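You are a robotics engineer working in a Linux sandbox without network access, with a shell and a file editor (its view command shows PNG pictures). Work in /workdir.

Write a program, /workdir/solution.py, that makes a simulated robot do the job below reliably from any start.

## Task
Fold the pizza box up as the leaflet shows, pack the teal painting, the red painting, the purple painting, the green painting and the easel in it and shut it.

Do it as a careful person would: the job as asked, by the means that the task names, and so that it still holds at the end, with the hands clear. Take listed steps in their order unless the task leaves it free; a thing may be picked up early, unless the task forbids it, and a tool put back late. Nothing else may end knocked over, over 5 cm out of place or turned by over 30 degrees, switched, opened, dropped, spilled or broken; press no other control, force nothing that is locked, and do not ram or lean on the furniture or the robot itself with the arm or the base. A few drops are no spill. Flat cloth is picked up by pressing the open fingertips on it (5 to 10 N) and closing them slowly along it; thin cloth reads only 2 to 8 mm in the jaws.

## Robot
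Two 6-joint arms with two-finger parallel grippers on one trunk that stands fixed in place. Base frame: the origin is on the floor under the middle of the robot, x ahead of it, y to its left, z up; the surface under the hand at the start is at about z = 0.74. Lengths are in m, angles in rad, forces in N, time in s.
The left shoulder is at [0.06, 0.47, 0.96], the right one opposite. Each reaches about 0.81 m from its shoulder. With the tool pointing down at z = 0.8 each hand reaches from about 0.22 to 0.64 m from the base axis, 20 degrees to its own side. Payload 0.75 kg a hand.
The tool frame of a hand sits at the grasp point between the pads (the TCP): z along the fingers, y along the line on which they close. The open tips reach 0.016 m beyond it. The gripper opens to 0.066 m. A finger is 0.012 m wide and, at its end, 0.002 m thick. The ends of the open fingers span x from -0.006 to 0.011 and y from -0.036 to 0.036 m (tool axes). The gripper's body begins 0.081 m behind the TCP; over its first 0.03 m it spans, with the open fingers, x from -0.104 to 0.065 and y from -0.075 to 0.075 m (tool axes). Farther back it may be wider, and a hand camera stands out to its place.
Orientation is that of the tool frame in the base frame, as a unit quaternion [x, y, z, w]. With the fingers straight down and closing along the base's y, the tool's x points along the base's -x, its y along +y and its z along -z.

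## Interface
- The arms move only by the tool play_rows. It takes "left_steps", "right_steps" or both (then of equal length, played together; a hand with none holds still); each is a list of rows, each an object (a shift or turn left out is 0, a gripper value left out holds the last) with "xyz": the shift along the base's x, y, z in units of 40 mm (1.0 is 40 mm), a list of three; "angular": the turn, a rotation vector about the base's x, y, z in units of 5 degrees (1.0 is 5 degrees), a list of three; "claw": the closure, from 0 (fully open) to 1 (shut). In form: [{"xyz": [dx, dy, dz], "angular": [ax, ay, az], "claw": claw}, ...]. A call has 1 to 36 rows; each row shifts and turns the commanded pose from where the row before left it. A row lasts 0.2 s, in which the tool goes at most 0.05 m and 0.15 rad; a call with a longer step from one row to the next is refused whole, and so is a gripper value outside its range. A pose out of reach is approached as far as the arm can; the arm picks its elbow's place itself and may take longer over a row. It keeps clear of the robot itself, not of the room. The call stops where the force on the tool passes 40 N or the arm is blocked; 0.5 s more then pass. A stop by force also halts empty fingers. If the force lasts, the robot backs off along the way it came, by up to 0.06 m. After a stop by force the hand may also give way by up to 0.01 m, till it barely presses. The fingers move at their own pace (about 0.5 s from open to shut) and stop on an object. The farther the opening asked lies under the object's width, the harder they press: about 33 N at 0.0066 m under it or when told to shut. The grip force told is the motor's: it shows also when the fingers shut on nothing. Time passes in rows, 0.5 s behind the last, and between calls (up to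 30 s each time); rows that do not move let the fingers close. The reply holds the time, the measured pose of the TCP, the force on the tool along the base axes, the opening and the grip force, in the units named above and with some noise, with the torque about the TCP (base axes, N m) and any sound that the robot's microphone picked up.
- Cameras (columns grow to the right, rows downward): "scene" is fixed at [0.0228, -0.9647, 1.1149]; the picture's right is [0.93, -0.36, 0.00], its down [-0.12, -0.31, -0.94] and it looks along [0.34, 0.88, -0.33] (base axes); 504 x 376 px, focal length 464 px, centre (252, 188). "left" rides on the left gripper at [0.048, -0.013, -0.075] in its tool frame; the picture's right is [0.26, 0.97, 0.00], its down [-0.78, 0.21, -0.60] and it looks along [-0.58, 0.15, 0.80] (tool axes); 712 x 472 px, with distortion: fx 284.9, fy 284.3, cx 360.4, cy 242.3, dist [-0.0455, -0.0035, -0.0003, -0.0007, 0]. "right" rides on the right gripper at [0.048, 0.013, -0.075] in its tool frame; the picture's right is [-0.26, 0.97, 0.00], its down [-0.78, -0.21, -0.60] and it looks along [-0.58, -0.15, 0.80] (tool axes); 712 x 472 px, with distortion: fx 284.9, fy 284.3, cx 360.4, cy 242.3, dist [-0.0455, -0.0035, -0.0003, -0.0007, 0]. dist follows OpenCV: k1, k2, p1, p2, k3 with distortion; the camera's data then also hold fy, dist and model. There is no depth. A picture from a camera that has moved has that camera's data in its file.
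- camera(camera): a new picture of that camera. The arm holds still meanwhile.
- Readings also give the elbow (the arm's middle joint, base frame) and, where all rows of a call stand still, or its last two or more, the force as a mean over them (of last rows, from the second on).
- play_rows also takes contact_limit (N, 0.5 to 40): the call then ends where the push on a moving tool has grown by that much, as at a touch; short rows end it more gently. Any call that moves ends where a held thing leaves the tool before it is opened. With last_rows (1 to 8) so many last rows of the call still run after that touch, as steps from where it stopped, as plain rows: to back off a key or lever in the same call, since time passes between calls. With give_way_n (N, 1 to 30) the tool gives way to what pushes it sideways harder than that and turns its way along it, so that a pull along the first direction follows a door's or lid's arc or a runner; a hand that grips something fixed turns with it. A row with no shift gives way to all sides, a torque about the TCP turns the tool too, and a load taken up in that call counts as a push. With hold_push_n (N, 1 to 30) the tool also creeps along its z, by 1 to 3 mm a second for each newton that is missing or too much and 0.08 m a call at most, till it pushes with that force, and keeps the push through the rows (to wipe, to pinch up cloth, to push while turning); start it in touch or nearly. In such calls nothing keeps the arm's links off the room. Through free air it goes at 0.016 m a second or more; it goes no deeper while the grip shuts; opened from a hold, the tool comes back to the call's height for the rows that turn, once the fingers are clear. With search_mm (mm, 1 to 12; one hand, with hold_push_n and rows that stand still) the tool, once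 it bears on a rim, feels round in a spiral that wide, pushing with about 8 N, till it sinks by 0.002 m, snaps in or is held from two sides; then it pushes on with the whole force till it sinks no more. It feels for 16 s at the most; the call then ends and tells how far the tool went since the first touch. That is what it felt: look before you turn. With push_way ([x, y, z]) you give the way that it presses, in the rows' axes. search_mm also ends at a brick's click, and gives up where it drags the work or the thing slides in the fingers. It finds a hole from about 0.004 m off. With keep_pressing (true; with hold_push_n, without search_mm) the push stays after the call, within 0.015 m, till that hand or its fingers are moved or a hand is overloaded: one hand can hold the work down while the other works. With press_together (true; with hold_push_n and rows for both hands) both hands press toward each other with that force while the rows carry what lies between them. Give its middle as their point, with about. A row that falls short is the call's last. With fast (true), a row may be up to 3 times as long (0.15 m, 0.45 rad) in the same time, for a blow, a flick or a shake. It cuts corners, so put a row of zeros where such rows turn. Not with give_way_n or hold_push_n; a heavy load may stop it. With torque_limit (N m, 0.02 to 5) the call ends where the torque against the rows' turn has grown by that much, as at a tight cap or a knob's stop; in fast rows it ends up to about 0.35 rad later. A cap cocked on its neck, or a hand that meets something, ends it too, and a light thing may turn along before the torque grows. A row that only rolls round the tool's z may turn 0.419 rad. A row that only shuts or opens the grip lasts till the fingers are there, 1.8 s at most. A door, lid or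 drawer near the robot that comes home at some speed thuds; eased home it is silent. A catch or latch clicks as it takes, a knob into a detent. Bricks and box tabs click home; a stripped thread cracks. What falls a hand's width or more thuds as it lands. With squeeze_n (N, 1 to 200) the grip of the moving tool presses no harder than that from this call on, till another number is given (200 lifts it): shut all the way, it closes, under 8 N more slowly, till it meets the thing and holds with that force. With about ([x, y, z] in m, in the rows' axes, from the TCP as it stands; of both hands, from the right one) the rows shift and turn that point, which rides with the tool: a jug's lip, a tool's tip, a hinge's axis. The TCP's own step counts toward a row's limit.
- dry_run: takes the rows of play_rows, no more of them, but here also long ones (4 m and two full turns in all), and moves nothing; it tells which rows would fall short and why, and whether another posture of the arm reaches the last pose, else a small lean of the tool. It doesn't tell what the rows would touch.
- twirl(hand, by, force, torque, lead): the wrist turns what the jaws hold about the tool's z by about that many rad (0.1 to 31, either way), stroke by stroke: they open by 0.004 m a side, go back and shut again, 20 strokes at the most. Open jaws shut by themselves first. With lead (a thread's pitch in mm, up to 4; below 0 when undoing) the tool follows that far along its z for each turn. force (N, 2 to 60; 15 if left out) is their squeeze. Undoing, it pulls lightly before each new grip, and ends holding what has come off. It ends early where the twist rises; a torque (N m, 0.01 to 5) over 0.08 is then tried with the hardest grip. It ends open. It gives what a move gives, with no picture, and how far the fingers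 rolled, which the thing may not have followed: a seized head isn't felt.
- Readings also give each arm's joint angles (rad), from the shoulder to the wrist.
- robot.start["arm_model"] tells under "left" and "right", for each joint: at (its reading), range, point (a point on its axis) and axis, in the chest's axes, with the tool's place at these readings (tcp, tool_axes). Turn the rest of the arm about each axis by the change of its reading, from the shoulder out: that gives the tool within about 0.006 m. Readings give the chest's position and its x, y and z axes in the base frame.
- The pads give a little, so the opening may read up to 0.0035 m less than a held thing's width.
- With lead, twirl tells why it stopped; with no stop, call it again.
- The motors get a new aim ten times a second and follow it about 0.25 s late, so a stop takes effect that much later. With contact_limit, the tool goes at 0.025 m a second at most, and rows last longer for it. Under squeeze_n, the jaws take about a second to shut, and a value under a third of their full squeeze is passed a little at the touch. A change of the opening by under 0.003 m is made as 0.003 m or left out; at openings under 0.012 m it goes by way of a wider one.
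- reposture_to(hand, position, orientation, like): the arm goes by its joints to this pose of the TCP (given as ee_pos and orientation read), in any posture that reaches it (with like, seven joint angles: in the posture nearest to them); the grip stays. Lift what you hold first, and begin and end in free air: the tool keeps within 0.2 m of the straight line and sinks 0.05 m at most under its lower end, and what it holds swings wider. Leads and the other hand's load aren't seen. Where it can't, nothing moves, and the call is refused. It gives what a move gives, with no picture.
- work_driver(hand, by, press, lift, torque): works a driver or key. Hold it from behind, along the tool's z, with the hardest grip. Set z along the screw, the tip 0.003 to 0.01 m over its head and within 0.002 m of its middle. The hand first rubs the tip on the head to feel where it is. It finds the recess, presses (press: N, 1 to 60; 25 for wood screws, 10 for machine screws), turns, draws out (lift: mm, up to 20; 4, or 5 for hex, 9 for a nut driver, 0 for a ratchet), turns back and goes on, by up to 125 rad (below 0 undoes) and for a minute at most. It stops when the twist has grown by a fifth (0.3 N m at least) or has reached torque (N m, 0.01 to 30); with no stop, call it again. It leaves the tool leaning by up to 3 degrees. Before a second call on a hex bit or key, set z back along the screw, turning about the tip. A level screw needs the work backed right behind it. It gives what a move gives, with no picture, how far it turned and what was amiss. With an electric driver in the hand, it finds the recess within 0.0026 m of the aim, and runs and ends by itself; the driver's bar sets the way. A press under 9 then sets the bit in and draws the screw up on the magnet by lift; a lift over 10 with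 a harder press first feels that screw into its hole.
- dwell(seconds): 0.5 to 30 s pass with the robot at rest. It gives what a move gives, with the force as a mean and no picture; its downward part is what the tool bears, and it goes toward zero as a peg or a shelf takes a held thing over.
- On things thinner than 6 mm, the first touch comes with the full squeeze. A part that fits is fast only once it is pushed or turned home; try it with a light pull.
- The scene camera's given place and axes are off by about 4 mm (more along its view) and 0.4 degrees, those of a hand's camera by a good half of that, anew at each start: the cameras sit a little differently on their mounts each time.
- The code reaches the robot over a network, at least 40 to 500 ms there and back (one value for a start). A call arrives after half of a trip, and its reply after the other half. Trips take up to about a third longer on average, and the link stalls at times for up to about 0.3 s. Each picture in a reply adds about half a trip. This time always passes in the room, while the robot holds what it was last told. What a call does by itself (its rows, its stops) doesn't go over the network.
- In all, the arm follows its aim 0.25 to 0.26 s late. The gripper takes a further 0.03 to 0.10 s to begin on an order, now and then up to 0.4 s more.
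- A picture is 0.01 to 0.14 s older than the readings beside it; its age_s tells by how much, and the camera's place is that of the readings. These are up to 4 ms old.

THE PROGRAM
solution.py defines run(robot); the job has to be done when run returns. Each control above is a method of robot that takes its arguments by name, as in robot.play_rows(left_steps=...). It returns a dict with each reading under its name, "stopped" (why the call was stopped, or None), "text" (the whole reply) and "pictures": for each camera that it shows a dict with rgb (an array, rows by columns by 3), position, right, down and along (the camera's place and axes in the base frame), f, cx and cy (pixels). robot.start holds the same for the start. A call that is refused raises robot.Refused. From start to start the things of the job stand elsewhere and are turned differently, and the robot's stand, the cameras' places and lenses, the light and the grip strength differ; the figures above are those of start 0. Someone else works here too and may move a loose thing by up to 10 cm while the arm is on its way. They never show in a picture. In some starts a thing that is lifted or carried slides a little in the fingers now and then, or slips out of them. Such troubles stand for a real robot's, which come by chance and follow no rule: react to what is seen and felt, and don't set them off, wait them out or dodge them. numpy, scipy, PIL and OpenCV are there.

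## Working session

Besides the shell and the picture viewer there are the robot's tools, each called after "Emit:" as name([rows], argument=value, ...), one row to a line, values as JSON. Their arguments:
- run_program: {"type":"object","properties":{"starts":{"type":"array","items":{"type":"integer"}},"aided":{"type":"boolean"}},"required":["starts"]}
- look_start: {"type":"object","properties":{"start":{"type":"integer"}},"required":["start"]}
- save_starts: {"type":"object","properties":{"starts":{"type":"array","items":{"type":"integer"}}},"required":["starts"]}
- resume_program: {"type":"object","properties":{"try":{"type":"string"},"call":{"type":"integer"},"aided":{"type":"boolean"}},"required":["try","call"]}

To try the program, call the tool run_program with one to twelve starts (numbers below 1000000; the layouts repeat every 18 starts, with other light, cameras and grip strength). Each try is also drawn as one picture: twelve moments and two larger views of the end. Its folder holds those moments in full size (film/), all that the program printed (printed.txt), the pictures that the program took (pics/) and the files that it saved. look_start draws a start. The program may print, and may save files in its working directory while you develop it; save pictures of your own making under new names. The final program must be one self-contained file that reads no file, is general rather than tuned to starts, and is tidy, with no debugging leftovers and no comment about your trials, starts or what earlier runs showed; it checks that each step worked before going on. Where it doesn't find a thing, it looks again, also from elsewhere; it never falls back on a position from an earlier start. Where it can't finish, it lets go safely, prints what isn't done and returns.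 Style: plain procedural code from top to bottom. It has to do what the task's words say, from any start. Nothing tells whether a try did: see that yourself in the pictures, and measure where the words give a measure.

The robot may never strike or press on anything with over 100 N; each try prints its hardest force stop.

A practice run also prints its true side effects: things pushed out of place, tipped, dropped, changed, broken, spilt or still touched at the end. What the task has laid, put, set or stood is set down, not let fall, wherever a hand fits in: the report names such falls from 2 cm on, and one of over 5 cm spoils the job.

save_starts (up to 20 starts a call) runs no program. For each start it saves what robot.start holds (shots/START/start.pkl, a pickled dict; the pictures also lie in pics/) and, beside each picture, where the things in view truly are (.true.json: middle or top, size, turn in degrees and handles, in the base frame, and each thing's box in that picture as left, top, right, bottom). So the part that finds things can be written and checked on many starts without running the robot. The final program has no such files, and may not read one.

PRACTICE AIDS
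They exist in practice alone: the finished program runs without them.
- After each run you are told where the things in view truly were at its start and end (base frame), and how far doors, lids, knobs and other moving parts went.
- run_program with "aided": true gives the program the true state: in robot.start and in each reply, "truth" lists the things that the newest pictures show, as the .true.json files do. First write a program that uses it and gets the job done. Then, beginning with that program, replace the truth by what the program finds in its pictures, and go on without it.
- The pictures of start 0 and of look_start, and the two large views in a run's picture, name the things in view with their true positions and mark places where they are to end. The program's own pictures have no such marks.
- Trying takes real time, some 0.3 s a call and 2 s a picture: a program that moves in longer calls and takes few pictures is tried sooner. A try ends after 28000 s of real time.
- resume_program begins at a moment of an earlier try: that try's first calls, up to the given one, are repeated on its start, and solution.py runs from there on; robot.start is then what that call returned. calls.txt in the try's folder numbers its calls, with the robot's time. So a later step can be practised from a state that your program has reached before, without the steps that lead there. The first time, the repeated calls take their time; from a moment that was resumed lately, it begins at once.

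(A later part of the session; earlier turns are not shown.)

```bash
cd /workdir && ls && wc -l src/*.py && cat mk.sh last.sh && cat src/a_core.py
```

```text
__pycache__
dev
last.sh
mk.sh
pics
runs
shots
solution.py
src
start0
tmp
  337 src/a_core.py
  249 src/b_box.py
   63 src/c_survey.py
  130 src/dev.py
  324 src/e_fold.py
 1103 total
#!/bin/bash
# usage: mk.sh exp.py [checkpoint.pkl | runfolder call]
cd /workdir
{ cat src/[a-c]_*.py; cat src/[e-y]_*.py 2>/dev/null; cat src/dev.py
if [ -n "$3" ]; then python3 -c "
import pickle,base64
print('CK = %r' % base64.b64encode(pickle.load(open('runs/$2/cks.pkl','rb'))[$3]).decode())"
elif [ -n "$2" ]; then echo "CK = '$(base64 -w0 $2)'"; else echo "CK = None"; fi
cat $1; } > solution.py
python3 -m py_compile solution.py
#!/bin/bash
d=$(ls -d /workdir/runs/* | tail -1); echo $d; head -${1:-14} $d/printed.txt | cut -c1-${2:-160}
"""Fold a pizza box from its flat blank, pack four paintings and an easel in it, and shut it."""
from types import SimpleNamespace

import cv2
import numpy as np
from scipy.ndimage import map_coordinates
from scipy.optimize import least_squares
from scipy.spatial.transform import Rotation

HANDS = ("left", "right")
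JOINTS = [0, 1, 3, 4, 5, 6]     # the third of the seven listed joints is a dummy
TABLE = 0.74
TIP = 0.0152                    # the fingertips lie this far beyond the TCP
JAW = 0.066
EX, EY, EZ = np.eye(3)
DOWN = np.diag([-1.0, 1.0, -1.0])
BODY_X = 0.185                  # the hands have to stay ahead of the robot's body
HULL = np.array([[0, 78, -72], [0, -78, -72], [0, 78, -96], [0, -78, -96], [60, 0, -75], [-104, 0, -120], [0, 0, 15]]) / 1000


class Failed(Exception):
    """A step could not be done."""


# ---------------------------------------------------------------- rotations

def turn(axis, angle):
    """Rotation matrix about a unit axis (angle in rad)."""
    x, y, z = axis
    c, s = np.cos(angle), np.sin(angle)
    k = 1 - c
    return np.array([[c + x * x * k, x * y * k - z * s, x * z * k + y * s],
                     [y * x * k + z * s, c + y * y * k, y * z * k - x * s],
                     [z * x * k - y * s, z * y * k + x * s, c + z * z * k]])


def deg(axis, angle):
    return turn(axis, np.radians(angle))


def from_vec(vec):
    angle = np.linalg.norm(vec)
    return turn(np.asarray(vec) / angle, angle) if angle > 1e-12 else np.eye(3)


def to_vec(rot):
    vec = 0.5 * np.array([rot[2, 1] - rot[1, 2], rot[0, 2] - rot[2, 0], rot[1, 0] - rot[0, 1]])
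    sine, cosine = np.linalg.norm(vec), 0.5 * (np.trace(rot) - 1)
    if cosine < -0.9:
        return Rotation.from_matrix(rot).as_rotvec()
    return vec * (np.arctan2(sine, cosine) / sine) if sine > 1e-12 else vec


def nearest_rotation(matrix):
    u, _, vt = np.linalg.svd(matrix)
    return u @ vt


def unit(vec):
    return np.asarray(vec, float) / np.linalg.norm(vec)


def mm(*values):
    return np.array(values, float) / 1000


# ---------------------------------------------------------------- arm model

# The tool rests short of its command: per joint by friction (against the last motion) and by sag.
# Parameters: command offset (6), friction (6), sag per N m (4), friction per N m (2).
LAG_GUESS = 1e-3 * np.array([0, 0, 0, 0, 0, 0, 2.4, 4, 8.3, 2.2, 3.6, 2.6, -2.1, -2.4, -11, -6, 1.25, -0.55])
LAG_SPREAD = 1e-3 * np.array([4, 4, 4, 10, 10, 10, 1, 2.5, 2.5, 1, 1.5, 1, 0.4, 0.6, 3, 2, 0.3, 0.3])
# The readings are off by joint zeros (6) and flex per N m (2); the camera by its mount (3 + 3).
FLAW_GUESS = np.r_[np.zeros(6), -0.0008, -0.0014, np.zeros(6)]
FLAW_SPREAD = np.r_[0.01, 0.015, 0.015, 0.04, 0.04, 0.05, 0.0006, 0.001, [0.002] * 3, [0.004] * 3]
STIFFNESS = np.array([215, 215, 200, 45, 48, 35.0])     # N m / rad


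def make_arm(start, hand):
    model = start["arm_model"][hand]
    chest, origin = np.array(start["chest axes"]).T, np.array(start["chest position"])
    axes = np.array(model["axis"])[JOINTS] @ chest.T
    arm = SimpleNamespace(
        hand=hand, at=np.array(model["at"])[JOINTS], limits=np.array(model["range"])[JOINTS],
        points=np.array(model["point"])[JOINTS] @ chest.T + origin,
        axes=axes / np.linalg.norm(axes, axis=1)[:, None], tcp=chest @ model["tcp"] + origin,
        tool=nearest_rotation(chest @ np.array(model["tool_axes"]).T),
        flaw=FLAW_GUESS.copy(), lag=LAG_GUESS.copy(), lag_cov=np.diag(LAG_SPREAD ** 2), side=np.zeros(6),
        aim=None, anchor=None)
    read_arm(arm, start)
    arm.command = command_for(arm, arm.q)
    arm.claw = 1 - arm.opening / JAW
    return arm


def chain(arm, q):
    """TCP position and rotation, and each joint's point and axis, at these joint angles."""
    rot, shift, points, axes = np.eye(3), np.zeros(3), [], []
    for point, axis, angle in zip(arm.points, arm.axes, q - arm.at):
        points.append(rot @ point + shift)
        axes.append(rot @ axis)
        rot = rot @ turn(axis, angle)
        shift = points[-1] - rot @ point
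    return rot @ arm.tcp + shift, rot @ arm.tool, np.array(points), np.array(axes)


def jacobian(pos, points, axes):
    return np.vstack([np.cross(axes, pos - points).T, axes.T])


def solve_joints(arm, pos, rot, q):
    """Joint angles near q for a pose, and what is left of the pose error."""
    for _ in range(50):
        p, r, points, axes = chain(arm, q)
        error = np.r_[pos - p, to_vec(rot @ r.T)]
        if np.abs(error).max() < 2e-5:
            break
        jac = jacobian(p, points, axes)
        step = np.linalg.solve(jac.T @ jac + 1e-5 * np.eye(6), jac.T @ error)
        q = np.clip(q + step * min(1, 0.3 / np.abs(step).max()), *arm.limits.T)
    return q, np.abs(error).max()


def weight_torques(arm, q):
    pos, rot, points, axes = chain(arm, q)
    torques = np.zeros(6)
    for count, centre, mass in ((2, (points[1] + points[2]) / 2, 0.8), (3, (points[2] + points[4]) / 2, 0.9),
                                (6, pos - 0.13 * rot[:, 2], 1.0)):
        lever = centre - points[:count]
        torques[:count] += 9.81 * mass * (axes[:count, 1] * lever[:, 0] - axes[:count, 0] * lever[:, 1])
    return torques


def joint_error(flaw, torques):
    """True joint angles less the read ones."""
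    return flaw[:6] + np.r_[0, flaw[6:8] * (torques[1:3] - [7.0, 4.0]), 0, 0, 0]


def read_arm(arm, reply):
    hand = arm.hand
    arm.read = np.array(reply[hand + "_ee_pos"]), Rotation.from_quat(reply[hand + "_orientation"]).as_matrix()
    arm.q = solve_joints(arm, *arm.read, np.array(reply[hand + "_joint angles"])[JOINTS])[0]
    arm.opening = reply[hand + "_opening"]
    arm.force = np.array(reply[hand + "_ft_force"])


def true_joints(arm):
    return arm.q + joint_error(arm.flaw, weight_torques(arm, arm.q))


def true_pose(arm):
    return chain(arm, true_joints(arm))[:2]


def lag_terms(arm, q, side):
    """Matrix from the lag parameters to the command's lead over the pose (position, rotation)."""
    pos, rot, points, axes = chain(arm, q)
    jac, torques = jacobian(pos, points, axes), weight_torques(arm, q)
    offset = np.eye(6)
    offset[3:, 3:] = rot
    return pos, rot, jac, np.hstack([offset, jac * side, (jac * torques)[:, 1:5], (jac * side * np.abs(torques))[:, 1:3]])


def command_for(arm, q, wrench=np.zeros(6)):
    """The command for a pose. While the tool presses, friction is not allowed for, so that the force stays steady."""
    pos, rot, jac, terms = lag_terms(arm, q, arm.side * max(1 - np.linalg.norm(wrench[:3]) / 8, 0))
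    lead = terms @ arm.lag + jac @ (jac.T @ wrench / STIFFNESS)
    return pos + lead[:3], from_vec(lead[3:]) @ rot


def friction_at(arm, tip, a, b):
    """The force that the joints' friction takes from a fingertip that stands still while the tool turns from a to b."""
    q = solve_joints(arm, a.pos, a.rot, posture_for(arm, a.pos, a.rot))[0]
    side = np.clip((solve_joints(arm, b.pos, b.rot, q)[0] - q) / 0.02, -1, 1)
    lead = side * (arm.lag[6:12] + np.r_[0, arm.lag[16:] * np.abs(weight_torques(arm, q)[1:3]), 0, 0, 0])
    jac = jacobian(tip, *chain(arm, q)[2:])[:3]
    return np.linalg.solve(jac / STIFFNESS @ jac.T, jac @ lead)


def learn_lag(arm):
    """Kalman update of the lag model from a move that ended in free air."""
    pos, rot, _, terms = lag_terms(arm, arm.q, arm.side)
    lead = np.r_[arm.command[0] - pos, to_vec(arm.command[1] @ rot.T)]
    cov = arm.lag_cov + np.diag(np.r_[[0.0005] * 3, [0.001] * 3, np.zeros(12)] ** 2)
    spread = terms @ cov @ terms.T + np.diag(np.r_[[0.0006] * 3, [0.0025] * 3] ** 2)
    surprise = lead - terms @ arm.lag
    if surprise @ np.linalg.solve(spread, surprise) > 60:
        cov = cov + np.diag(np.r_[surprise[:3], [np.linalg.norm(surprise[3:])] * 3, np.zeros(12)] ** 2)
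        spread = terms @ cov @ terms.T + np.diag(np.r_[[0.0006] * 3, [0.0025] * 3] ** 2)
    gain = cov @ terms.T @ np.linalg.inv(spread)
    arm.lag = arm.lag + gain @ surprise
    arm.lag_cov = cov - gain @ terms @ cov


# ---------------------------------------------------------------- motion

def take_reply(job, reply):
    job.reply = reply
    for arm in job.arms.values():
        read_arm(arm, reply)
    return reply


def pose(pos, rot, opening=None, wrench=np.zeros(6)):
    """A point of a path: true TCP pose, jaw opening, and the force and torque that the tool is to exert."""
    return SimpleNamespace(pos=np.array(pos, float), rot=rot, opening=opening, wrench=wrench)


def commands_along(arm, path):
    """Commanded poses that make the true tool follow a path, with friction and sag allowed for."""
    q_true, anchor, commands = true_joints(arm), arm.anchor if arm.aim else arm.q, []
    for point in path:
        q_true, miss = solve_joints(arm, point.pos, point.rot, q_true)
        if miss > 0.003:
            raise Failed("the %s arm cannot reach %s" % (arm.hand, np.round(point.pos, 3)))
        q = q_true - joint_error(arm.flaw, weight_torques(arm, q_true))
        reverse = (q - anchor) * arm.side < -0.0015
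        onward = ((q - anchor) * arm.side > 0) | ((arm.side == 0) & (np.abs(q - anchor) > 0.0015))
        arm.side = np.where(reverse | onward, np.sign(q - anchor), arm.side)
        anchor = np.where(reverse | onward, q, anchor)
        commands.append((*command_for(arm, q, point.wrench), point.opening))
    arm.aim, arm.anchor = path[-1], anchor
    return commands


def play(job, paths, free=True, **options):
    """Plays one path per hand, a row per point. free: the tools end touching nothing stiff."""
    count = max(len(path) for path in paths.values())
    commands = {hand: commands_along(job.arms[hand], path + path[-1:] * (count - len(path)))
                for hand, path in paths.items()}
    rows = {hand: [] for hand in paths}
    for index in range(count):
        steps = {}
        for hand in paths:
            arm, (pos, rot, opening) = job.arms[hand], commands[hand][index]
            claw = arm.claw if opening is None else float(np.clip(1 - opening / JAW, 0, 1))
            steps[hand] = pos - arm.command[0], to_vec(rot @ arm.command[1].T), claw
            arm.command, arm.claw = (pos, rot), claw
        parts = 1 + int(max(max(np.linalg.norm(s) / 0.048, np.linalg.norm(t) / 0.145) for s, t, _ in steps.values()))
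        for hand, (shift, spin, claw) in steps.items():
            rows[hand] += [{"xyz": (shift / 0.04 / parts).tolist(),
                            "angular": (np.degrees(spin) / 5 / parts).tolist(), "claw": claw}] * parts
    total = len(rows[next(iter(rows))])
    for first in range(0, total, 36):
        steps = {hand + "_steps": hand_rows[first:first + 36] for hand, hand_rows in rows.items()}
        reply = take_reply(job, job.robot.play_rows(**steps, **options))
        if reply["stopped"]:
            for hand in paths:
                arm = job.arms[hand]
                arm.side, arm.aim = np.zeros(6), None
                arm.command, arm.claw = command_for(arm, arm.q), 1 - arm.opening / JAW
                arm.lag_cov[:6, :6] += np.diag(LAG_SPREAD[:6] ** 2)
            return False
    if free:
        for hand in paths:
            learn_lag(job.arms[hand])
            job.arms[hand].aim = None
    return True


def between(a, b, step, ease=False):
    """Points from a (left out) to b, at most step metres or 6 * step rad apart."""
    spin = to_vec(b.rot @ a.rot.T)
    size = max(np.linalg.norm(b.pos - a.pos) / step, np.linalg.norm(spin) / min(6 * step, 0.13),
               np.linalg.norm(b.wrench[:3] - a.wrench[:3]) / (1500 * step))
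    jaws = a.opening is not None and b.opening is not None
    if jaws:
        size = max(size, abs(b.opening - a.opening) / (2 * step))
    shares = list(np.linspace(0, 1, int(size) + 2)[1:])
    if ease and size > 1:
        shares[-1:] = [1 - 0.4 * shares[0], 1 - 0.1 * shares[0], 1]
    return [pose(a.pos + t * (b.pos - a.pos), from_vec(t * spin) @ a.rot,
                 a.opening + t * (b.opening - a.opening) if jaws else b.opening, a.wrench + t * (b.wrench - a.wrench))
            for t in shares]


def path_through(job, hand, points, step, start=None):
    last, path = start or job.arms[hand].aim or pose(*true_pose(job.arms[hand])), []
    for index, point in enumerate(points):
        path += between(last, point, step, ease=index == len(points) - 1 and step > 0.008)
        last = point
    return path


def move(job, hand, *points, step=0.025, free=True, start=None, **options):
    """Straight moves through the given points."""
    return play(job, {hand: path_through(job, hand, points, step, start)}, free, **options)


def settle(job, hand, point, tolerance=0.0008):
    """Corrects what is left of the position error in free air."""
    for _ in range(3):
        if np.linalg.norm(true_pose(job.arms[hand])[0] - point.pos) < tolerance:
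            break
        play(job, {hand: [point] * 2})


def swing(job, hand, point, like=None):
    """A long move through free air, straight in the joints so that the wrist never flips."""
    arm = job.arms[hand]
    q0 = true_joints(arm)
    q1, miss = solve_joints(arm, point.pos, point.rot, posture_for(arm, point.pos, point.rot) if like is None else like)
    if miss > 0.003:
        raise Failed("the %s arm cannot reach %s" % (hand, np.round(point.pos, 3)))
    count = 2 + int(max(np.abs(q1 - q0).max() / 0.11, np.linalg.norm(point.pos - chain(arm, q0)[0]) / 0.03))
    shares = list(np.linspace(0, 1, count + 1)[1:-1]) + [1 - 0.4 / count, 1 - 0.1 / count, 1]
    return play(job, {hand: [pose(*chain(arm, q0 + t * (q1 - q0))[:2], point.opening) for t in shares]})


def posture_for(arm, pos, rot):
    """A first guess of the joints for a pose: elbow up, wrist bent down."""
    wrist = pos - 0.2 * rot[:, 2] - arm.points[1]
    q = np.array([np.arctan2(wrist[1], wrist[0]) * arm.axes[0, 2], 0.4, 1.4, 0.0, 1.2, 0.0])
    reached = chain(arm, q)[1]
    lean = np.cross(reached[:, 2], rot[:, 2])
    spin = to_vec(rot @ (from_vec(lean) @ reached).T)
    q[5] = np.clip(spin @ rot[:, 2] * np.sign(chain(arm, q)[3][5] @ reached[:, 2]), -3, 3)
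    return q


def reachable(arm, point, margin=0.05):
    """Joints for a pose if the arm gets there well inside its limits and off its singular postures."""
    q, miss = solve_joints(arm, point.pos, point.rot, posture_for(arm, point.pos, point.rot))
    inside = np.all(q > arm.limits[:, 0] + margin) and np.all(q < arm.limits[:, 1] - margin)
    return q if miss < 0.001 and inside and q[2] > 0.5 and q[4] > 0.2 else None


def ease_of(arm, points):
    """The least room (rad) to a joint limit, a singular posture or the robot's body along a path; below 0: no way."""
    q, room = posture_for(arm, points[0].pos, points[0].rot), 0.5
    for point in points[:1] + [p for a, b in zip(points, points[1:]) for p in between(a, b, 0.03)]:
        q, miss = solve_joints(arm, point.pos, point.rot, q)
        if miss > 0.001:
            return -1 - miss
        gap = (point.pos + HULL @ point.rot.T)[:, 0].min() - BODY_X
        room = min(room, (q - arm.limits[:, 0]).min(), (arm.limits[:, 1] - q).min(), q[2] - 0.4, abs(q[4]) - 0.15, 20 * gap)
    return room
```

```bash
cd /workdir && cat src/b_box.py
```

```text
# ---------------------------------------------------------------- the box

# Box frame: origin on the table under the middle of the floor, y toward the slotted front wall, z up.
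# Each panel: parent, a point of its crease, the crease's axis, its outline in the flat blank (mm),
# and which edges of the outline are cut. "far" is +x, "near" is -x.
CARD = 0.003


def make_panels():
    def whole(half):
        return half + [(-x, y) for x, y in half[::-1]]

    panels = {
        "floor": (None, (0, 0), (1, 0), whole([(96.5, -91.5), (96.5, 91.5)]), ()),
        "front": ("floor", (0, 91.5), (1, 0), whole([(98, 91.5), (98, 139.6)]), (0, 2)),
        "top": ("front", (0, 139.6), (1, 0), whole([(93.8, 139.6), (93.8, 146.3)]), (0, 2)),
        "inner": ("top", (0, 146.3), (1, 0), whole([(93.8, 146.3), (91.1, 192.6), (70, 192.6), (69, 195.6),
                                                    (36, 195.6), (35, 192.6)]), tuple(range(11))),
        "back": ("floor", (0, -91.5), (-1, 0), whole([(96.5, -139.6), (96.5, -91.5)]), (0, 2)),
        "lid": ("back", (0, -139.6), (-1, 0), whole([(93.3, -313.6), (93.3, -139.6)]), ()),
        "flap": ("lid", (0, -313.6), (-1, 0), whole([(76, -354.3), (87.8, -313.6)]), (0, 2, 3))}
    for sign, name in ((1, "far"), (-1, "near")):
        for part, parent, point, axis, outline, cut in (
                ("side", "floor", (96.5, 0), (0, -sign), [(96.5, -88.2), (144.7, -88.2), (144.7, 88.2), (96.5, 88.2)], (1,)),
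                ("front ear", name + " side", (0, 88.2), (1, 0),
                 [(99.1, 88.2), (142.8, 88.2), (142.8, 128.3), (132.9, 148.2), (99.1, 148.2)], (1, 2, 3, 4)),
                ("back ear", name + " side", (0, -88.2), (-1, 0),
                 [(99.4, -88.2), (142.9, -88.2), (142.9, -124.2), (133, -144), (99.4, -144)], (1, 2, 3, 4)),
                ("wing", "lid", (93.3, 0), (0, -sign), [(93.3, -306.9), (132.5, -291.7), (132.5, -190.3), (120, -166.9),
                                                        (110, -154.5), (101, -148.6), (93.3, -146.6)], (0, 1, 2, 3, 4, 5))):
            panels[name + " " + part] = (parent, (sign * point[0], point[1]), axis,
                                         [(sign * x, y) for x, y in outline], cut)
    made = {}
    for name, (parent, point, axis, outline, cut) in panels.items():
        outline = np.array(outline, float) / 1000
        along = np.roll(outline, -1, axis=0) - outline
        sense = np.sign(np.sum(outline[:, 0] * along[:, 1] - outline[:, 1] * along[:, 0]))
        outward = sense * np.c_[along[:, 1], -along[:, 0]] / np.linalg.norm(along, axis=1)[:, None]
        made[name] = SimpleNamespace(parent=parent, pivot=np.r_[mm(*point), CARD / 2], axis=np.r_[axis, 0.0],
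                                     outline=outline, outward=outward, cut=cut)
    return made


PANELS = make_panels()
CREASES = [name for name in PANELS if name != "floor"]


def box_frame(place):
    """Rotation and origin of the box frame for a place (x, y, yaw)."""
    return turn(EZ, place[2]), np.r_[place[:2], TABLE]


def panel_frames(place, folds):
    """For each panel the rotation and shift that take flat-blank points to the base frame (folds in degrees)."""
    frames = {"floor": box_frame(place)}
    for name in CREASES:
        panel = PANELS[name]
        rot, shift = frames[panel.parent]
        folded = rot @ deg(panel.axis, folds[name])
        frames[name] = folded, shift + (rot - folded) @ panel.pivot
    return frames


def edge_samples(name, edges, spacing):
    """Points along edges of a panel's outline, and the outward direction at each."""
    panel, points, outward = PANELS[name], [np.zeros((0, 2))], [np.zeros((0, 2))]
    for index in edges:
        a, b = panel.outline[index], panel.outline[(index + 1) % len(panel.outline)]
        count = int(np.linalg.norm(b - a) / spacing)
        if count >= 2:
            points.append(a + (np.arange(count)[:, None] + 1) / (count + 1) * (b - a))
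            outward.append(np.tile(panel.outward[index], (count, 1)))
    return np.vstack(points), np.vstack(outward)


def blank_outline():
    """Samples of the flat blank's outer outline (the narrow slits left out)."""
    parts = [edge_samples(name, panel.cut[:-1] if "ear" in name else panel.cut, 0.004)
             for name, panel in PANELS.items() if name not in ("front", "top", "back")]
    return np.vstack([part[0] for part in parts]), np.vstack([part[1] for part in parts])


# ---------------------------------------------------------------- pictures

def project(view, points, rot=None, pos=None):
    """Pixels of base-frame points, and whether each lies within the lens's field."""
    local = (points - (view.pos if pos is None else pos)) @ (view.rot if rot is None else rot)
    depth = np.maximum(local[..., 2], 1e-4)
    x, y = local[..., 0] / depth, local[..., 1] / depth
    k1, k2, p1, p2, k3 = view.dist
    r2 = np.minimum(x * x + y * y, 3.6)
    gain = 1 + r2 * (k1 + r2 * (k2 + r2 * k3))
    u = (x * gain + 2 * p1 * x * y + p2 * (r2 + 2 * x * x)) * view.lens[0, 0] + view.lens[0, 2]
    v = (y * gain + p1 * (r2 + 2 * y * y) + 2 * p2 * x * y) * view.lens[1, 1] + view.lens[1, 2]
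    height, width = view.rgb.shape[:2]
    seen = (local[..., 2] > 0.01) & (r2 < 3.5) & (u > 0) & (v > 0) & (u < width - 1) & (v < height - 1)
    return np.stack([u, v], axis=-1), seen


def sample(image, pixels, outside=np.nan):
    return map_coordinates(image, [pixels[..., 1], pixels[..., 0]], order=1, cval=outside)


def camera_pose(arm, view, flaw):
    """Where a hand's camera truly was, for given flaws of the arm."""
    pos, rot = chain(arm, view.q + joint_error(flaw, view.torques))[:2]
    return rot @ from_vec(flaw[11:14]) @ view.mount[0], pos + rot @ (view.mount[1] + flaw[8:11])


def make_view(job, camera, picture):
    rgb = np.asarray(picture["rgb"])[..., :3]
    smooth = cv2.GaussianBlur(rgb.astype(np.float32), (0, 0), 0.7)
    total = smooth.sum(axis=2)
    view = SimpleNamespace(
        camera=camera, rgb=rgb, smooth=smooth, light=total / 3, warmth=(smooth[..., 0] - smooth[..., 2]) / (total + 30),
        lens=np.array([[picture["f"], 0, picture["cx"]], [0, picture.get("fy", picture["f"]), picture["cy"]], [0, 0, 1]]),
        dist=np.array(picture.get("dist", [0] * 5), float), pos=np.array(picture["position"], float),
        rot=nearest_rotation(np.array([picture["right"], picture["down"], picture["along"]], float).T))
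    black = (view.light < 75) & (view.warmth < 0.06)
    view.hidden = cv2.dilate(cv2.morphologyEx(black.astype(np.uint8), cv2.MORPH_OPEN, np.ones((5, 5))),
                             np.ones((5, 5))).astype(np.float32)
    if camera in job.arms:
        arm = job.arms[camera]
        view.q, view.torques = arm.q.copy(), weight_torques(arm, arm.q)
        view.mount = arm.read[1].T @ view.rot, arm.read[1].T @ (view.pos - arm.read[0])
        view.rot, view.pos = camera_pose(arm, view, arm.flaw)
    return view


def look(job, camera):
    return make_view(job, camera, job.robot.camera(camera=camera)["pictures"][camera])


def top_down(view, image, xs, ys, height):
    """An image resampled on a level plane: rows along the base's x, columns along its y."""
    grid = np.stack([*np.meshgrid(xs, ys, indexing="ij"), np.full((len(xs), len(ys)), height)], axis=-1)
    pixels, seen = project(view, grid)
    pixels = pixels.astype(np.float32)
    seen &= cv2.remap(view.hidden, pixels[..., 0], pixels[..., 1], cv2.INTER_LINEAR) < 0.5
    return cv2.remap(image, pixels[..., 0], pixels[..., 1], cv2.INTER_LINEAR), seen


def search_blank(views):
    """Coarse place of the flat blank: its shape is matched against the brown areas on the table."""
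    cell = 0.006
    xs, ys = np.arange(-0.25, 1.05, cell), np.arange(-1.1, 0.75, cell)
    votes = np.zeros((len(xs), len(ys)), np.float32)
    for view in views:
        warmth, seen = top_down(view, view.warmth, xs, ys, TABLE)
        seen &= np.hypot(*np.meshgrid(xs - view.pos[0], ys - view.pos[1], indexing="ij")) < 0.55
        if seen.sum() > 500:
            low, high = np.percentile(warmth[seen], [10, 90])
            votes += seen * np.clip((warmth - (low + high) / 2) / 0.03, -1, 1)
    votes, best = np.clip(votes, -1, 1), (-np.inf, None)
    for yaw in np.radians(np.arange(-180, 180, 5)):
        shape = np.zeros((141, 141), np.uint8)
        for panel in PANELS.values():
            corners = panel.outline @ turn(EZ, yaw)[:2, :2].T / cell + 70
            cv2.fillPoly(shape, [np.round(corners[:, ::-1]).astype(np.int32)], 1)
        template = 2.0 * shape - cv2.dilate(shape, np.ones((11, 11)))
        score = cv2.matchTemplate(votes, template.astype(np.float32), cv2.TM_CCORR)
        row, column = np.unravel_index(score.argmax(), score.shape)
        if score.max() > best[0]:
            best = score.max(), np.array([xs[row + 70], ys[column + 70], yaw])
    return best[1]


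def find_edges(view, pixels, normals, reach):
    """Along each normal, the offset of the strongest step from card to table, and whether there is one."""
    offsets = np.arange(-reach - 2, reach + 2.01, 0.5)
    line = pixels[:, None] + offsets[None, :, None] * normals[:, None]
    profile = np.where(sample(view.hidden, line, 1) > 0, np.nan, sample(view.warmth, line))
    drop, offsets = np.nan_to_num(profile[:, :-4] - profile[:, 4:]), offsets[2:-2]
    peak = np.clip((drop * (1 - 0.3 * np.abs(offsets) / reach)).argmax(axis=1), 1, len(offsets) - 2)
    before, at, after = (drop[np.arange(len(peak)), peak + shift] for shift in (-1, 0, 1))
    fine = 0.5 * np.clip(0.5 * (before - after) / np.minimum(before - 2 * at + after, -1e-9), -1, 1)
    return offsets[peak] + fine, (at > 0.025) & (before > 0) & (after > 0)


def edge_normals(view, points, along, outward, rot=None, pos=None):
    """Pixels of edge points, unit normals of the edges in the picture (outward), and which are in view."""
    pixels, seen = project(view, points, rot, pos)
    tangent = project(view, points + 0.001 * along, rot, pos)[0] - pixels
    normals = np.c_[tangent[:, 1], -tangent[:, 0]] / (np.linalg.norm(tangent, axis=1)[:, None] + 1e-9)
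    facing = ((project(view, points + 0.001 * outward, rot, pos)[0] - pixels) * normals).sum(axis=1)
    return pixels, normals * np.where(facing < 0, -1, 1)[:, None], seen


def register_blank(view, place, reaches, nudge=(0, 0, 0)):
    """Fits the camera's pose to the flat blank's outline; returns the matched edges and their share."""
    flat, flat_out = blank_outline()
    box_rot, box_pos = box_frame(place)
    outward = np.c_[flat_out, np.zeros(len(flat))] @ box_rot.T
    rot, pos = from_vec(nudge) @ view.rot, view.pos
    for reach in reaches:
        facing = ((pos - box_pos - np.c_[flat, np.zeros(len(flat))] @ box_rot.T) * outward).sum(axis=1) > 0
        local = np.c_[flat, np.where(facing, 0, CARD)]
        points = local @ box_rot.T + box_pos
        pixels, normals, seen = edge_normals(view, points, np.cross(EZ, outward), outward, rot, pos)
        seen &= sample(view.hidden, pixels, 1) == 0
        offsets, found = find_edges(view, pixels, normals, reach)
        found &= seen
        target = (pixels + offsets[:, None] * normals)[found]

        def misses(x):
            r, p = from_vec(x[:3]) @ rot, pos + x[3:]
            edges = ((project(view, points[found], r, p)[0] - target) * normals[found]).sum(axis=1)
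            return np.r_[edges, (p - view.pos) * reach / 0.06, to_vec(r @ view.rot.T) * reach / 0.3]

        fit = least_squares(misses, np.zeros(6), loss="cauchy", f_scale=reach / 4, x_scale=[1, 1, 1, 0.3, 0.3, 0.3],
                            max_nfev=12)
        rot, pos = from_vec(fit.x[:3]) @ rot, pos + fit.x[3:]
    good = np.abs(fit.fun[:-6]) < 1.0
    return SimpleNamespace(view=view, local=local[found][good], target=target[good], normals=normals[found][good],
                           count=good.sum(), share=good.sum() / max(seen.sum(), 1))


def match_blank(view, place, sure):
    """register_blank from several first guesses; None if the outline is not there."""
    best = register_blank(view, place, (12, 8, 5, 3) if sure else (40, 30, 20, 12, 8, 5, 3))
    for nudge in np.vstack([np.zeros(3), 0.07 * np.eye(3), -0.07 * np.eye(3)]):
        if best.share > 0.75:
            break
        other = register_blank(view, place, (40, 30, 20, 12, 8, 5, 3), nudge)
        best = other if other.count > best.count else best
    return best if best.share > 0.55 and best.count > 50 else None


def fit_flaws(job):
    """Joint zeros, flex and camera mounts of both arms, and the blank's places, from all matched outlines."""
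    arms = [job.arms[hand] for hand in HANDS]
    first = np.r_[arms[0].flaw, arms[1].flaw, np.ravel(job.places)]

    def misses(x):
        flaws, rows = dict(zip(HANDS, x[:28].reshape(2, 14))), []
        for index, match in job.matches:
            view, (box_rot, box_pos) = match.view, box_frame(x[28:].reshape(-1, 3)[index])
            rot, pos = camera_pose(job.arms[view.camera], view, flaws[view.camera])
            pixels = project(view, match.local @ box_rot.T + box_pos, rot, pos)[0]
            rows.append(((pixels - match.target) * match.normals).sum(axis=1) * np.sqrt(12 / match.count))
        return np.concatenate(rows + [(flaw - FLAW_GUESS) / FLAW_SPREAD for flaw in flaws.values()]
                              + [(x[28:] - first[28:]) / 0.1])

    x = least_squares(misses, first, x_scale=np.r_[FLAW_SPREAD, FLAW_SPREAD, [0.01] * (len(first) - 28)], max_nfev=10).x
    arms[0].flaw, arms[1].flaw = x[:14], x[14:28]
    job.places = list(x[28:].reshape(-1, 3))
    job.place = job.places[-1]
```

```bash
cd /workdir && cat src/c_survey.py src/dev.py dev/x1.py dev/x17.py
```

```text
# ---------------------------------------------------------------- finding the blank, calibrating

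def make_job(robot):
    job = SimpleNamespace(robot=robot, reply=robot.start, arms={hand: make_arm(robot.start, hand) for hand in HANDS},
                          folds=dict.fromkeys(CREASES, 0.0), matches=[], places=[], place=None)
    return job


def in_box(job, *coordinates):
    """Base-frame point for box coordinates in mm."""
    rot, origin = box_frame(job.place)
    return origin + rot @ mm(*coordinates)


def viewpoint(target, distance, heading, pitch, opening=0.0, roll=0.0):
    """A pose whose camera sees the target above the fingertips. The tool is turned by heading about the
    vertical; at pitch 0 it points down, above 0 it points toward where the camera looks."""
    rot = deg(EZ, heading) @ deg(EY, -pitch) @ deg(EX, roll) @ DOWN
    return pose(target - rot @ (distance * unit([-0.3, 0, 0.95]) + [0.048, 0, -0.075]), rot, opening)


def park(job, hand):
    side = 1 if hand == "left" else -1
    swing(job, hand, pose([0.33, side * 0.42, 1.02], DOWN))


def calibrate_from(job, hand, point):
    """Takes one picture of the flat blank for the calibration."""
    if reachable(job.arms[hand], point) is None:
        return False
    swing(job, hand, point)
    match = match_blank(look(job, hand), job.place, sure=sum(m.view.camera == hand for _, m in job.matches) >= 3)
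    if match:
        job.matches.append((len(job.places) - 1, match))
        fit_flaws(job)
    return match is not None


def survey(job):
    """Finds the blank, and with it as the pattern finds how the right arm's readings are off."""
    park(job, "left")
    views = []
    for x, y in ((0.36, -0.28), (0.36, -0.12), (0.36, -0.45), (0.44, -0.28)):
        swing(job, "right", pose([x, y, 1.0], deg(EY, 12) @ DOWN, 0.0))
        views.append(look(job, "right"))
        job.place = search_blank(views)
        match = match_blank(views[-1], job.place, sure=False)
        if match and match.count > 150:
            break
    else:
        raise Failed("the flat box was not found")
    job.places, job.matches = [job.place], [(0, match)]
    fit_flaws(job)
    good = 0
    for x, y, distance, heading, pitch, roll in (
            (0, -40, 0.30, 60, 0, 0), (0, 60, 0.24, 100, 15, 0), (0, 100, 0.22, 40, 10, 20), (0, 80, 0.22, 0, 25, 0),
            (0, 20, 0.24, -20, -15, -20), (0, -120, 0.24, -80, 10, 0), (0, -220, 0.22, -120, -10, 0),
            (0, -200, 0.24, -30, 10, 20), (0, 0, 0.26, 150, -15, 0)):
        good += calibrate_from(job, "right", viewpoint(in_box(job, x, y, 0), distance, heading, pitch, roll=roll))
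    if good < 4:
        raise Failed("the flat box could not be measured")


# ---------------------------------------------------------------- dev helpers
import pickle, base64, time
np.set_printoptions(suppress=True, precision=1, linewidth=220)
NAMES = {"front wall": "front", "wall top": "top", "inner wall": "inner", "back wall": "back", "lid": "lid", "lid flap": "flap"}
for _a, _b in (("left", "far"), ("right", "near")):
    for _c, _d in (("side", "side"), ("front ear", "front ear"), ("back ear", "back ear"), ("lid wing", "wing")):
        NAMES[_a + " " + _c] = _b + " " + _d
DEV = SimpleNamespace(stops=0, max_stops=1, calls=0, log=[], truth={}, fresh={}, views=[], job=None)

def note_truth(reply):
    if "truth" in reply:
        DEV.fresh = {t["name"]: t for t in reply["truth"]}
        DEV.truth.update(DEV.fresh)

def true_place():
    b = DEV.truth["pizza box"]
    return np.r_[b["centre"][:2], np.radians(b["yaw"] % 360 - 180)]

def true_folds():
    return {NAMES[n[10:]]: t["now"] for n, t in DEV.fresh.items() if "now" in t}

def tstr():
    if "pizza box" not in DEV.truth: return ""
    b = DEV.truth["pizza box"]
    sh = lambda n: "".join(w[0] for w in n.split()) if " " in n else n
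    return "box %.0f %.0f %.0f yaw %.0f tilt %s | " % (*(np.array(b["centre"]) * 1e3), b["yaw"] % 360 - 180, b["tilt"]) + " ".join("%s=%.0f" % (sh(n), v) for n, v in sorted(true_folds().items()) if abs(v) > 0.5)

def wrap(robot):
    def mk(name):
        def call(**kw):
            r = getattr(robot, name)(**kw)
            DEV.calls += 1
            note_truth(r)
            if r.get("stopped"):
                print("  STOP", DEV.calls, r["stopped"][:90]); DEV.stops += 1
                if DEV.stops > DEV.max_stops: raise SystemExit
            for line in r["text"].split("\n"):
                if name != "dry_run" and ("sound" in line or "hear" in line or "short" in line): print("  TXT", DEV.calls, line[:200])
            DEV.log.append((DEV.calls, name, {k: v for k, v in r.items() if k not in ("pictures", "text", "truth")},
                            {h: (a.command, a.side.copy(), a.lag.copy()) for h, a in DEV.job.arms.items()} if DEV.job else None))
            return r
        return call
    note_truth(robot.start)
    return SimpleNamespace(start=robot.start, Refused=robot.Refused, **{n: mk(n) for n in ("play_rows", "camera", "dwell", "dry_run", "reposture_to")})

def checkpoint(job, name):
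    d = {k: v for k, v in vars(job).items() if k not in ("robot", "reply", "matches")}
    pickle.dump((d, DEV.calls, DEV.truth), open("ck_%s.pkl" % name, "wb"))
    print("CHECKPOINT", name, "call", DEV.calls, "t %.0f" % job.reply["time_s"], tstr())

def restore(robot):
    d, DEV.calls, tr = pickle.loads(base64.b64decode(CK))
    DEV.truth = {**tr, **DEV.truth}
    job = SimpleNamespace(**d, robot=robot, matches=[])
    if "left_ee_pos" in robot.start: take_reply(job, robot.start)
    DEV.job = job
    for a in job.arms.values():
        if not hasattr(a, "anchor"): a.aim = a.anchor = None
    return job

DEV.cks = {}
def auto_ck(job):
    DEV.cks[DEV.calls] = pickle.dumps(({k: v for k, v in vars(job).items() if k not in ("robot", "reply", "matches", "views")}, DEV.calls, DEV.truth))
_play = play
def play(job, *a, **k):
    DEV.job = job
    r = _play(job, *a, **k); auto_ck(job)
    return r

def dump():
    pickle.dump(DEV.cks, open("cks.pkl", "wb"))
    pickle.dump(DEV.log, open("log.pkl", "wb"))
    pickle.dump(DEV.views, open("views.pkl", "wb"))

def tipbox(job, hand):
    p, r = true_pose(job.arms[hand]); R, t = box_frame(job.place)
    return R.T @ (p + TIP * r[:, 2] - t) * 1e3

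def say(job, tag, hand="right"):
    a = job.arms[hand]
    print(DEV.calls, tag, "tip", tipbox(job, hand), "op %.1f" % (a.opening * 1e3), "F", box_frame(job.place)[0].T @ a.force, tstr())

_look = look
def look(job, camera):
    v = _look(job, camera); auto_ck(job)
    DEV.views.append(dict(call=DEV.calls, camera=camera, rgb=v.rgb, lens=v.lens, dist=v.dist, pos=v.pos, rot=v.rot, truth=dict(DEV.truth), fresh=list(DEV.fresh),
                          place=getattr(job, "place", None), folds=dict(getattr(job, "folds", {})), hands={h: (*true_pose(a), a.opening) for h, a in job.arms.items()}))
    return v

def relocate_flat(job, h, target=(0,0,0)):
    v = look(job, h); m = match_blank(v, job.place, sure=True)
    def f(x):
        R, t = box_frame(x); return ((project(v, m.local @ R.T + t)[0] - m.target) * m.normals).sum(axis=1)
    job.place = least_squares(f, job.place, x_scale=[1, 1, 5]).x
def leanof(job,h,out,up):
    r=true_pose(job.arms[h])[1]; return np.degrees(np.arctan2(r[:,2]@out,-r[:,2]@up))
def tips(job,h):
    p, r = true_pose(job.arms[h]); R, t = box_frame(job.place); o=job.arms[h].opening
    return [R.T @ (p + r@[TIP_X,s*o/2,TIP] - t) * 1e3 for s in (-1,1)]
def say2(job,tag,h='right'):
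    a=job.arms[h]; t=tips(job,h)
    print(DEV.calls, tag, t[0], t[1], "op %.1f gf %.1f" % (a.opening * 1e3, job.reply[h+'_finger_force']), "F", box_frame(job.place)[0].T @ a.force, tstr().replace('tilt 0 ',''))

def run(robot):
    try: experiment(restore(wrap(robot)) if CK else make_job(wrap(robot)))
    except (Failed, SystemExit) as e: print("FAILED", e)
    finally: dump()

def true_state(job):
    folds = dict(job.folds); folds.update({NAMES[n[10:]]: t["now"] for n, t in DEV.truth.items() if "now" in t})
    seen = [("floor" if n == "pizza box" else NAMES[n[10:]], t["centre"]) for n, t in DEV.fresh.items() if n == "pizza box" or "now" in t]
    def f(x):
        fr = panel_frames(x, folds)
        return np.r_[np.concatenate([(fr[n][0] @ np.r_[(PANELS[n].outline.min(0) + PANELS[n].outline.max(0)) / 2, 0.0015] + fr[n][1])[:2] - c[:2] for n, c in seen] + [[]]), (x - true_place()) * [0.3, 0.3, 0.03]]
    return least_squares(f, true_place()).x, folds
def set_gauge(job):
    job.gauge = true_state(job)[0], np.array(job.place)
def gauged(job):
    (t0, c0), (t, folds) = job.gauge, true_state(job)
    return np.r_[c0[:2] + turn(EZ, c0[2] - t0[2])[:2, :2] @ (t[:2] - t0[:2]), t[2] + c0[2] - t0[2]], folds
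def locate(job, hand, *a, **k):
    look(job, hand); job.place, job.folds = gauged(job); DEV.views[-1]["true"] = job.place, dict(job.folds); auto_ck(job)
def say2(job,tag,h='right'):
    a=job.arms[h]; p, r = true_pose(a); R, t = box_frame(gauged(job)[0])
    t=[R.T @ (p + r@[TIP_X,s*a.opening/2,TIP] - t) * 1e3 for s in (-1,1)]
    f=lambda v: " ".join("%.0f" % x for x in v[:2]) + " %.1f" % v[2]
    print(DEV.calls, tag, "[%s][%s] op%.0f gf%.0f F[%.0f %.0f %.0f]" % (f(t[0]), f(t[1]), a.opening * 1e3, job.reply[h+'_finger_force'], *(R.T @ a.force)), tstr().replace('tilt 0 ','').replace('box ',''))
TIP_X=0.004

def run(robot):
    job = make_job(wrap(robot)); t0=time.time()
    survey(job)
    print('place',job.place*1e3,true_place()*1e3,[ (m.count,round(m.share,2)) for _,m in job.matches],time.time()-t0)
    print(np.degrees(job.arms['right'].flaw[:8])*10,job.arms['right'].flaw[8:]*1e3)
    park(job,'right')
    for x, y, distance, heading, pitch, roll in ((0,100,0.3,-60,10,0),(0,120,0.24,-100,20,0),(0,120,0.22,-20,10,-25),(0,130,0.22,-70,35,0),(0,150,0.24,-130,10,20),(0,150,0.22,20,0,-30)):
        print(calibrate_from(job,'left',viewpoint(in_box(job,x,y,0),distance,heading,pitch,roll=roll)))
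    print(np.degrees(job.arms['left'].flaw[:8])*10,job.arms['left'].flaw[8:]*1e3)
    park(job,'left')
    checkpoint(job,'cal')
    rng=np.random.default_rng(0)
    swing(job,'right',pose([0.38,-0.2,0.86],DOWN))
    for k in range(12):
        pt=pose(np.array([0.38,-0.2,0.86])+rng.normal(size=3)*[0.03,0.003][k%2],from_vec(rng.normal(size=3)*0.2)@DOWN) if k%2==0 else pose(pt.pos+rng.normal(size=3)*0.003,pt.rot)
        move(job,'right',pt); e=true_pose(job.arms['right'])[0]-pt.pos; c=DEV.calls
        settle(job,'right',pt); print(e*1e3,(true_pose(job.arms['right'])[0]-pt.pos)*1e3,DEV.calls-c)
    # gripper portraits
    swing(job,'right',pose([0.36,-0.08,0.88],DOWN,0.066))
    swing(job,'left',viewpoint(np.array([0.36,-0.08,0.95]),0.27,-90,62,opening=0.066))
    for hd,op in((0,0.066),(90,0.066),(90,0.0),(180-20,0.0),(-90,0.03)):
        swing(job,'right',pose([0.36,-0.08,0.88],deg(EZ,hd)@DOWN,op)); look(job,'left'); look(job,'right')
    dump()
def experiment(job):
    DEV.max_stops=3
    raise_flap(job,'near side',0,75)
    checkpoint(job,'sides')
    hold_down(job,'left',in_box(job,-50,172,3),15)
    locate(job,'right')
    fold_ear(job,'far front ear',140)
```

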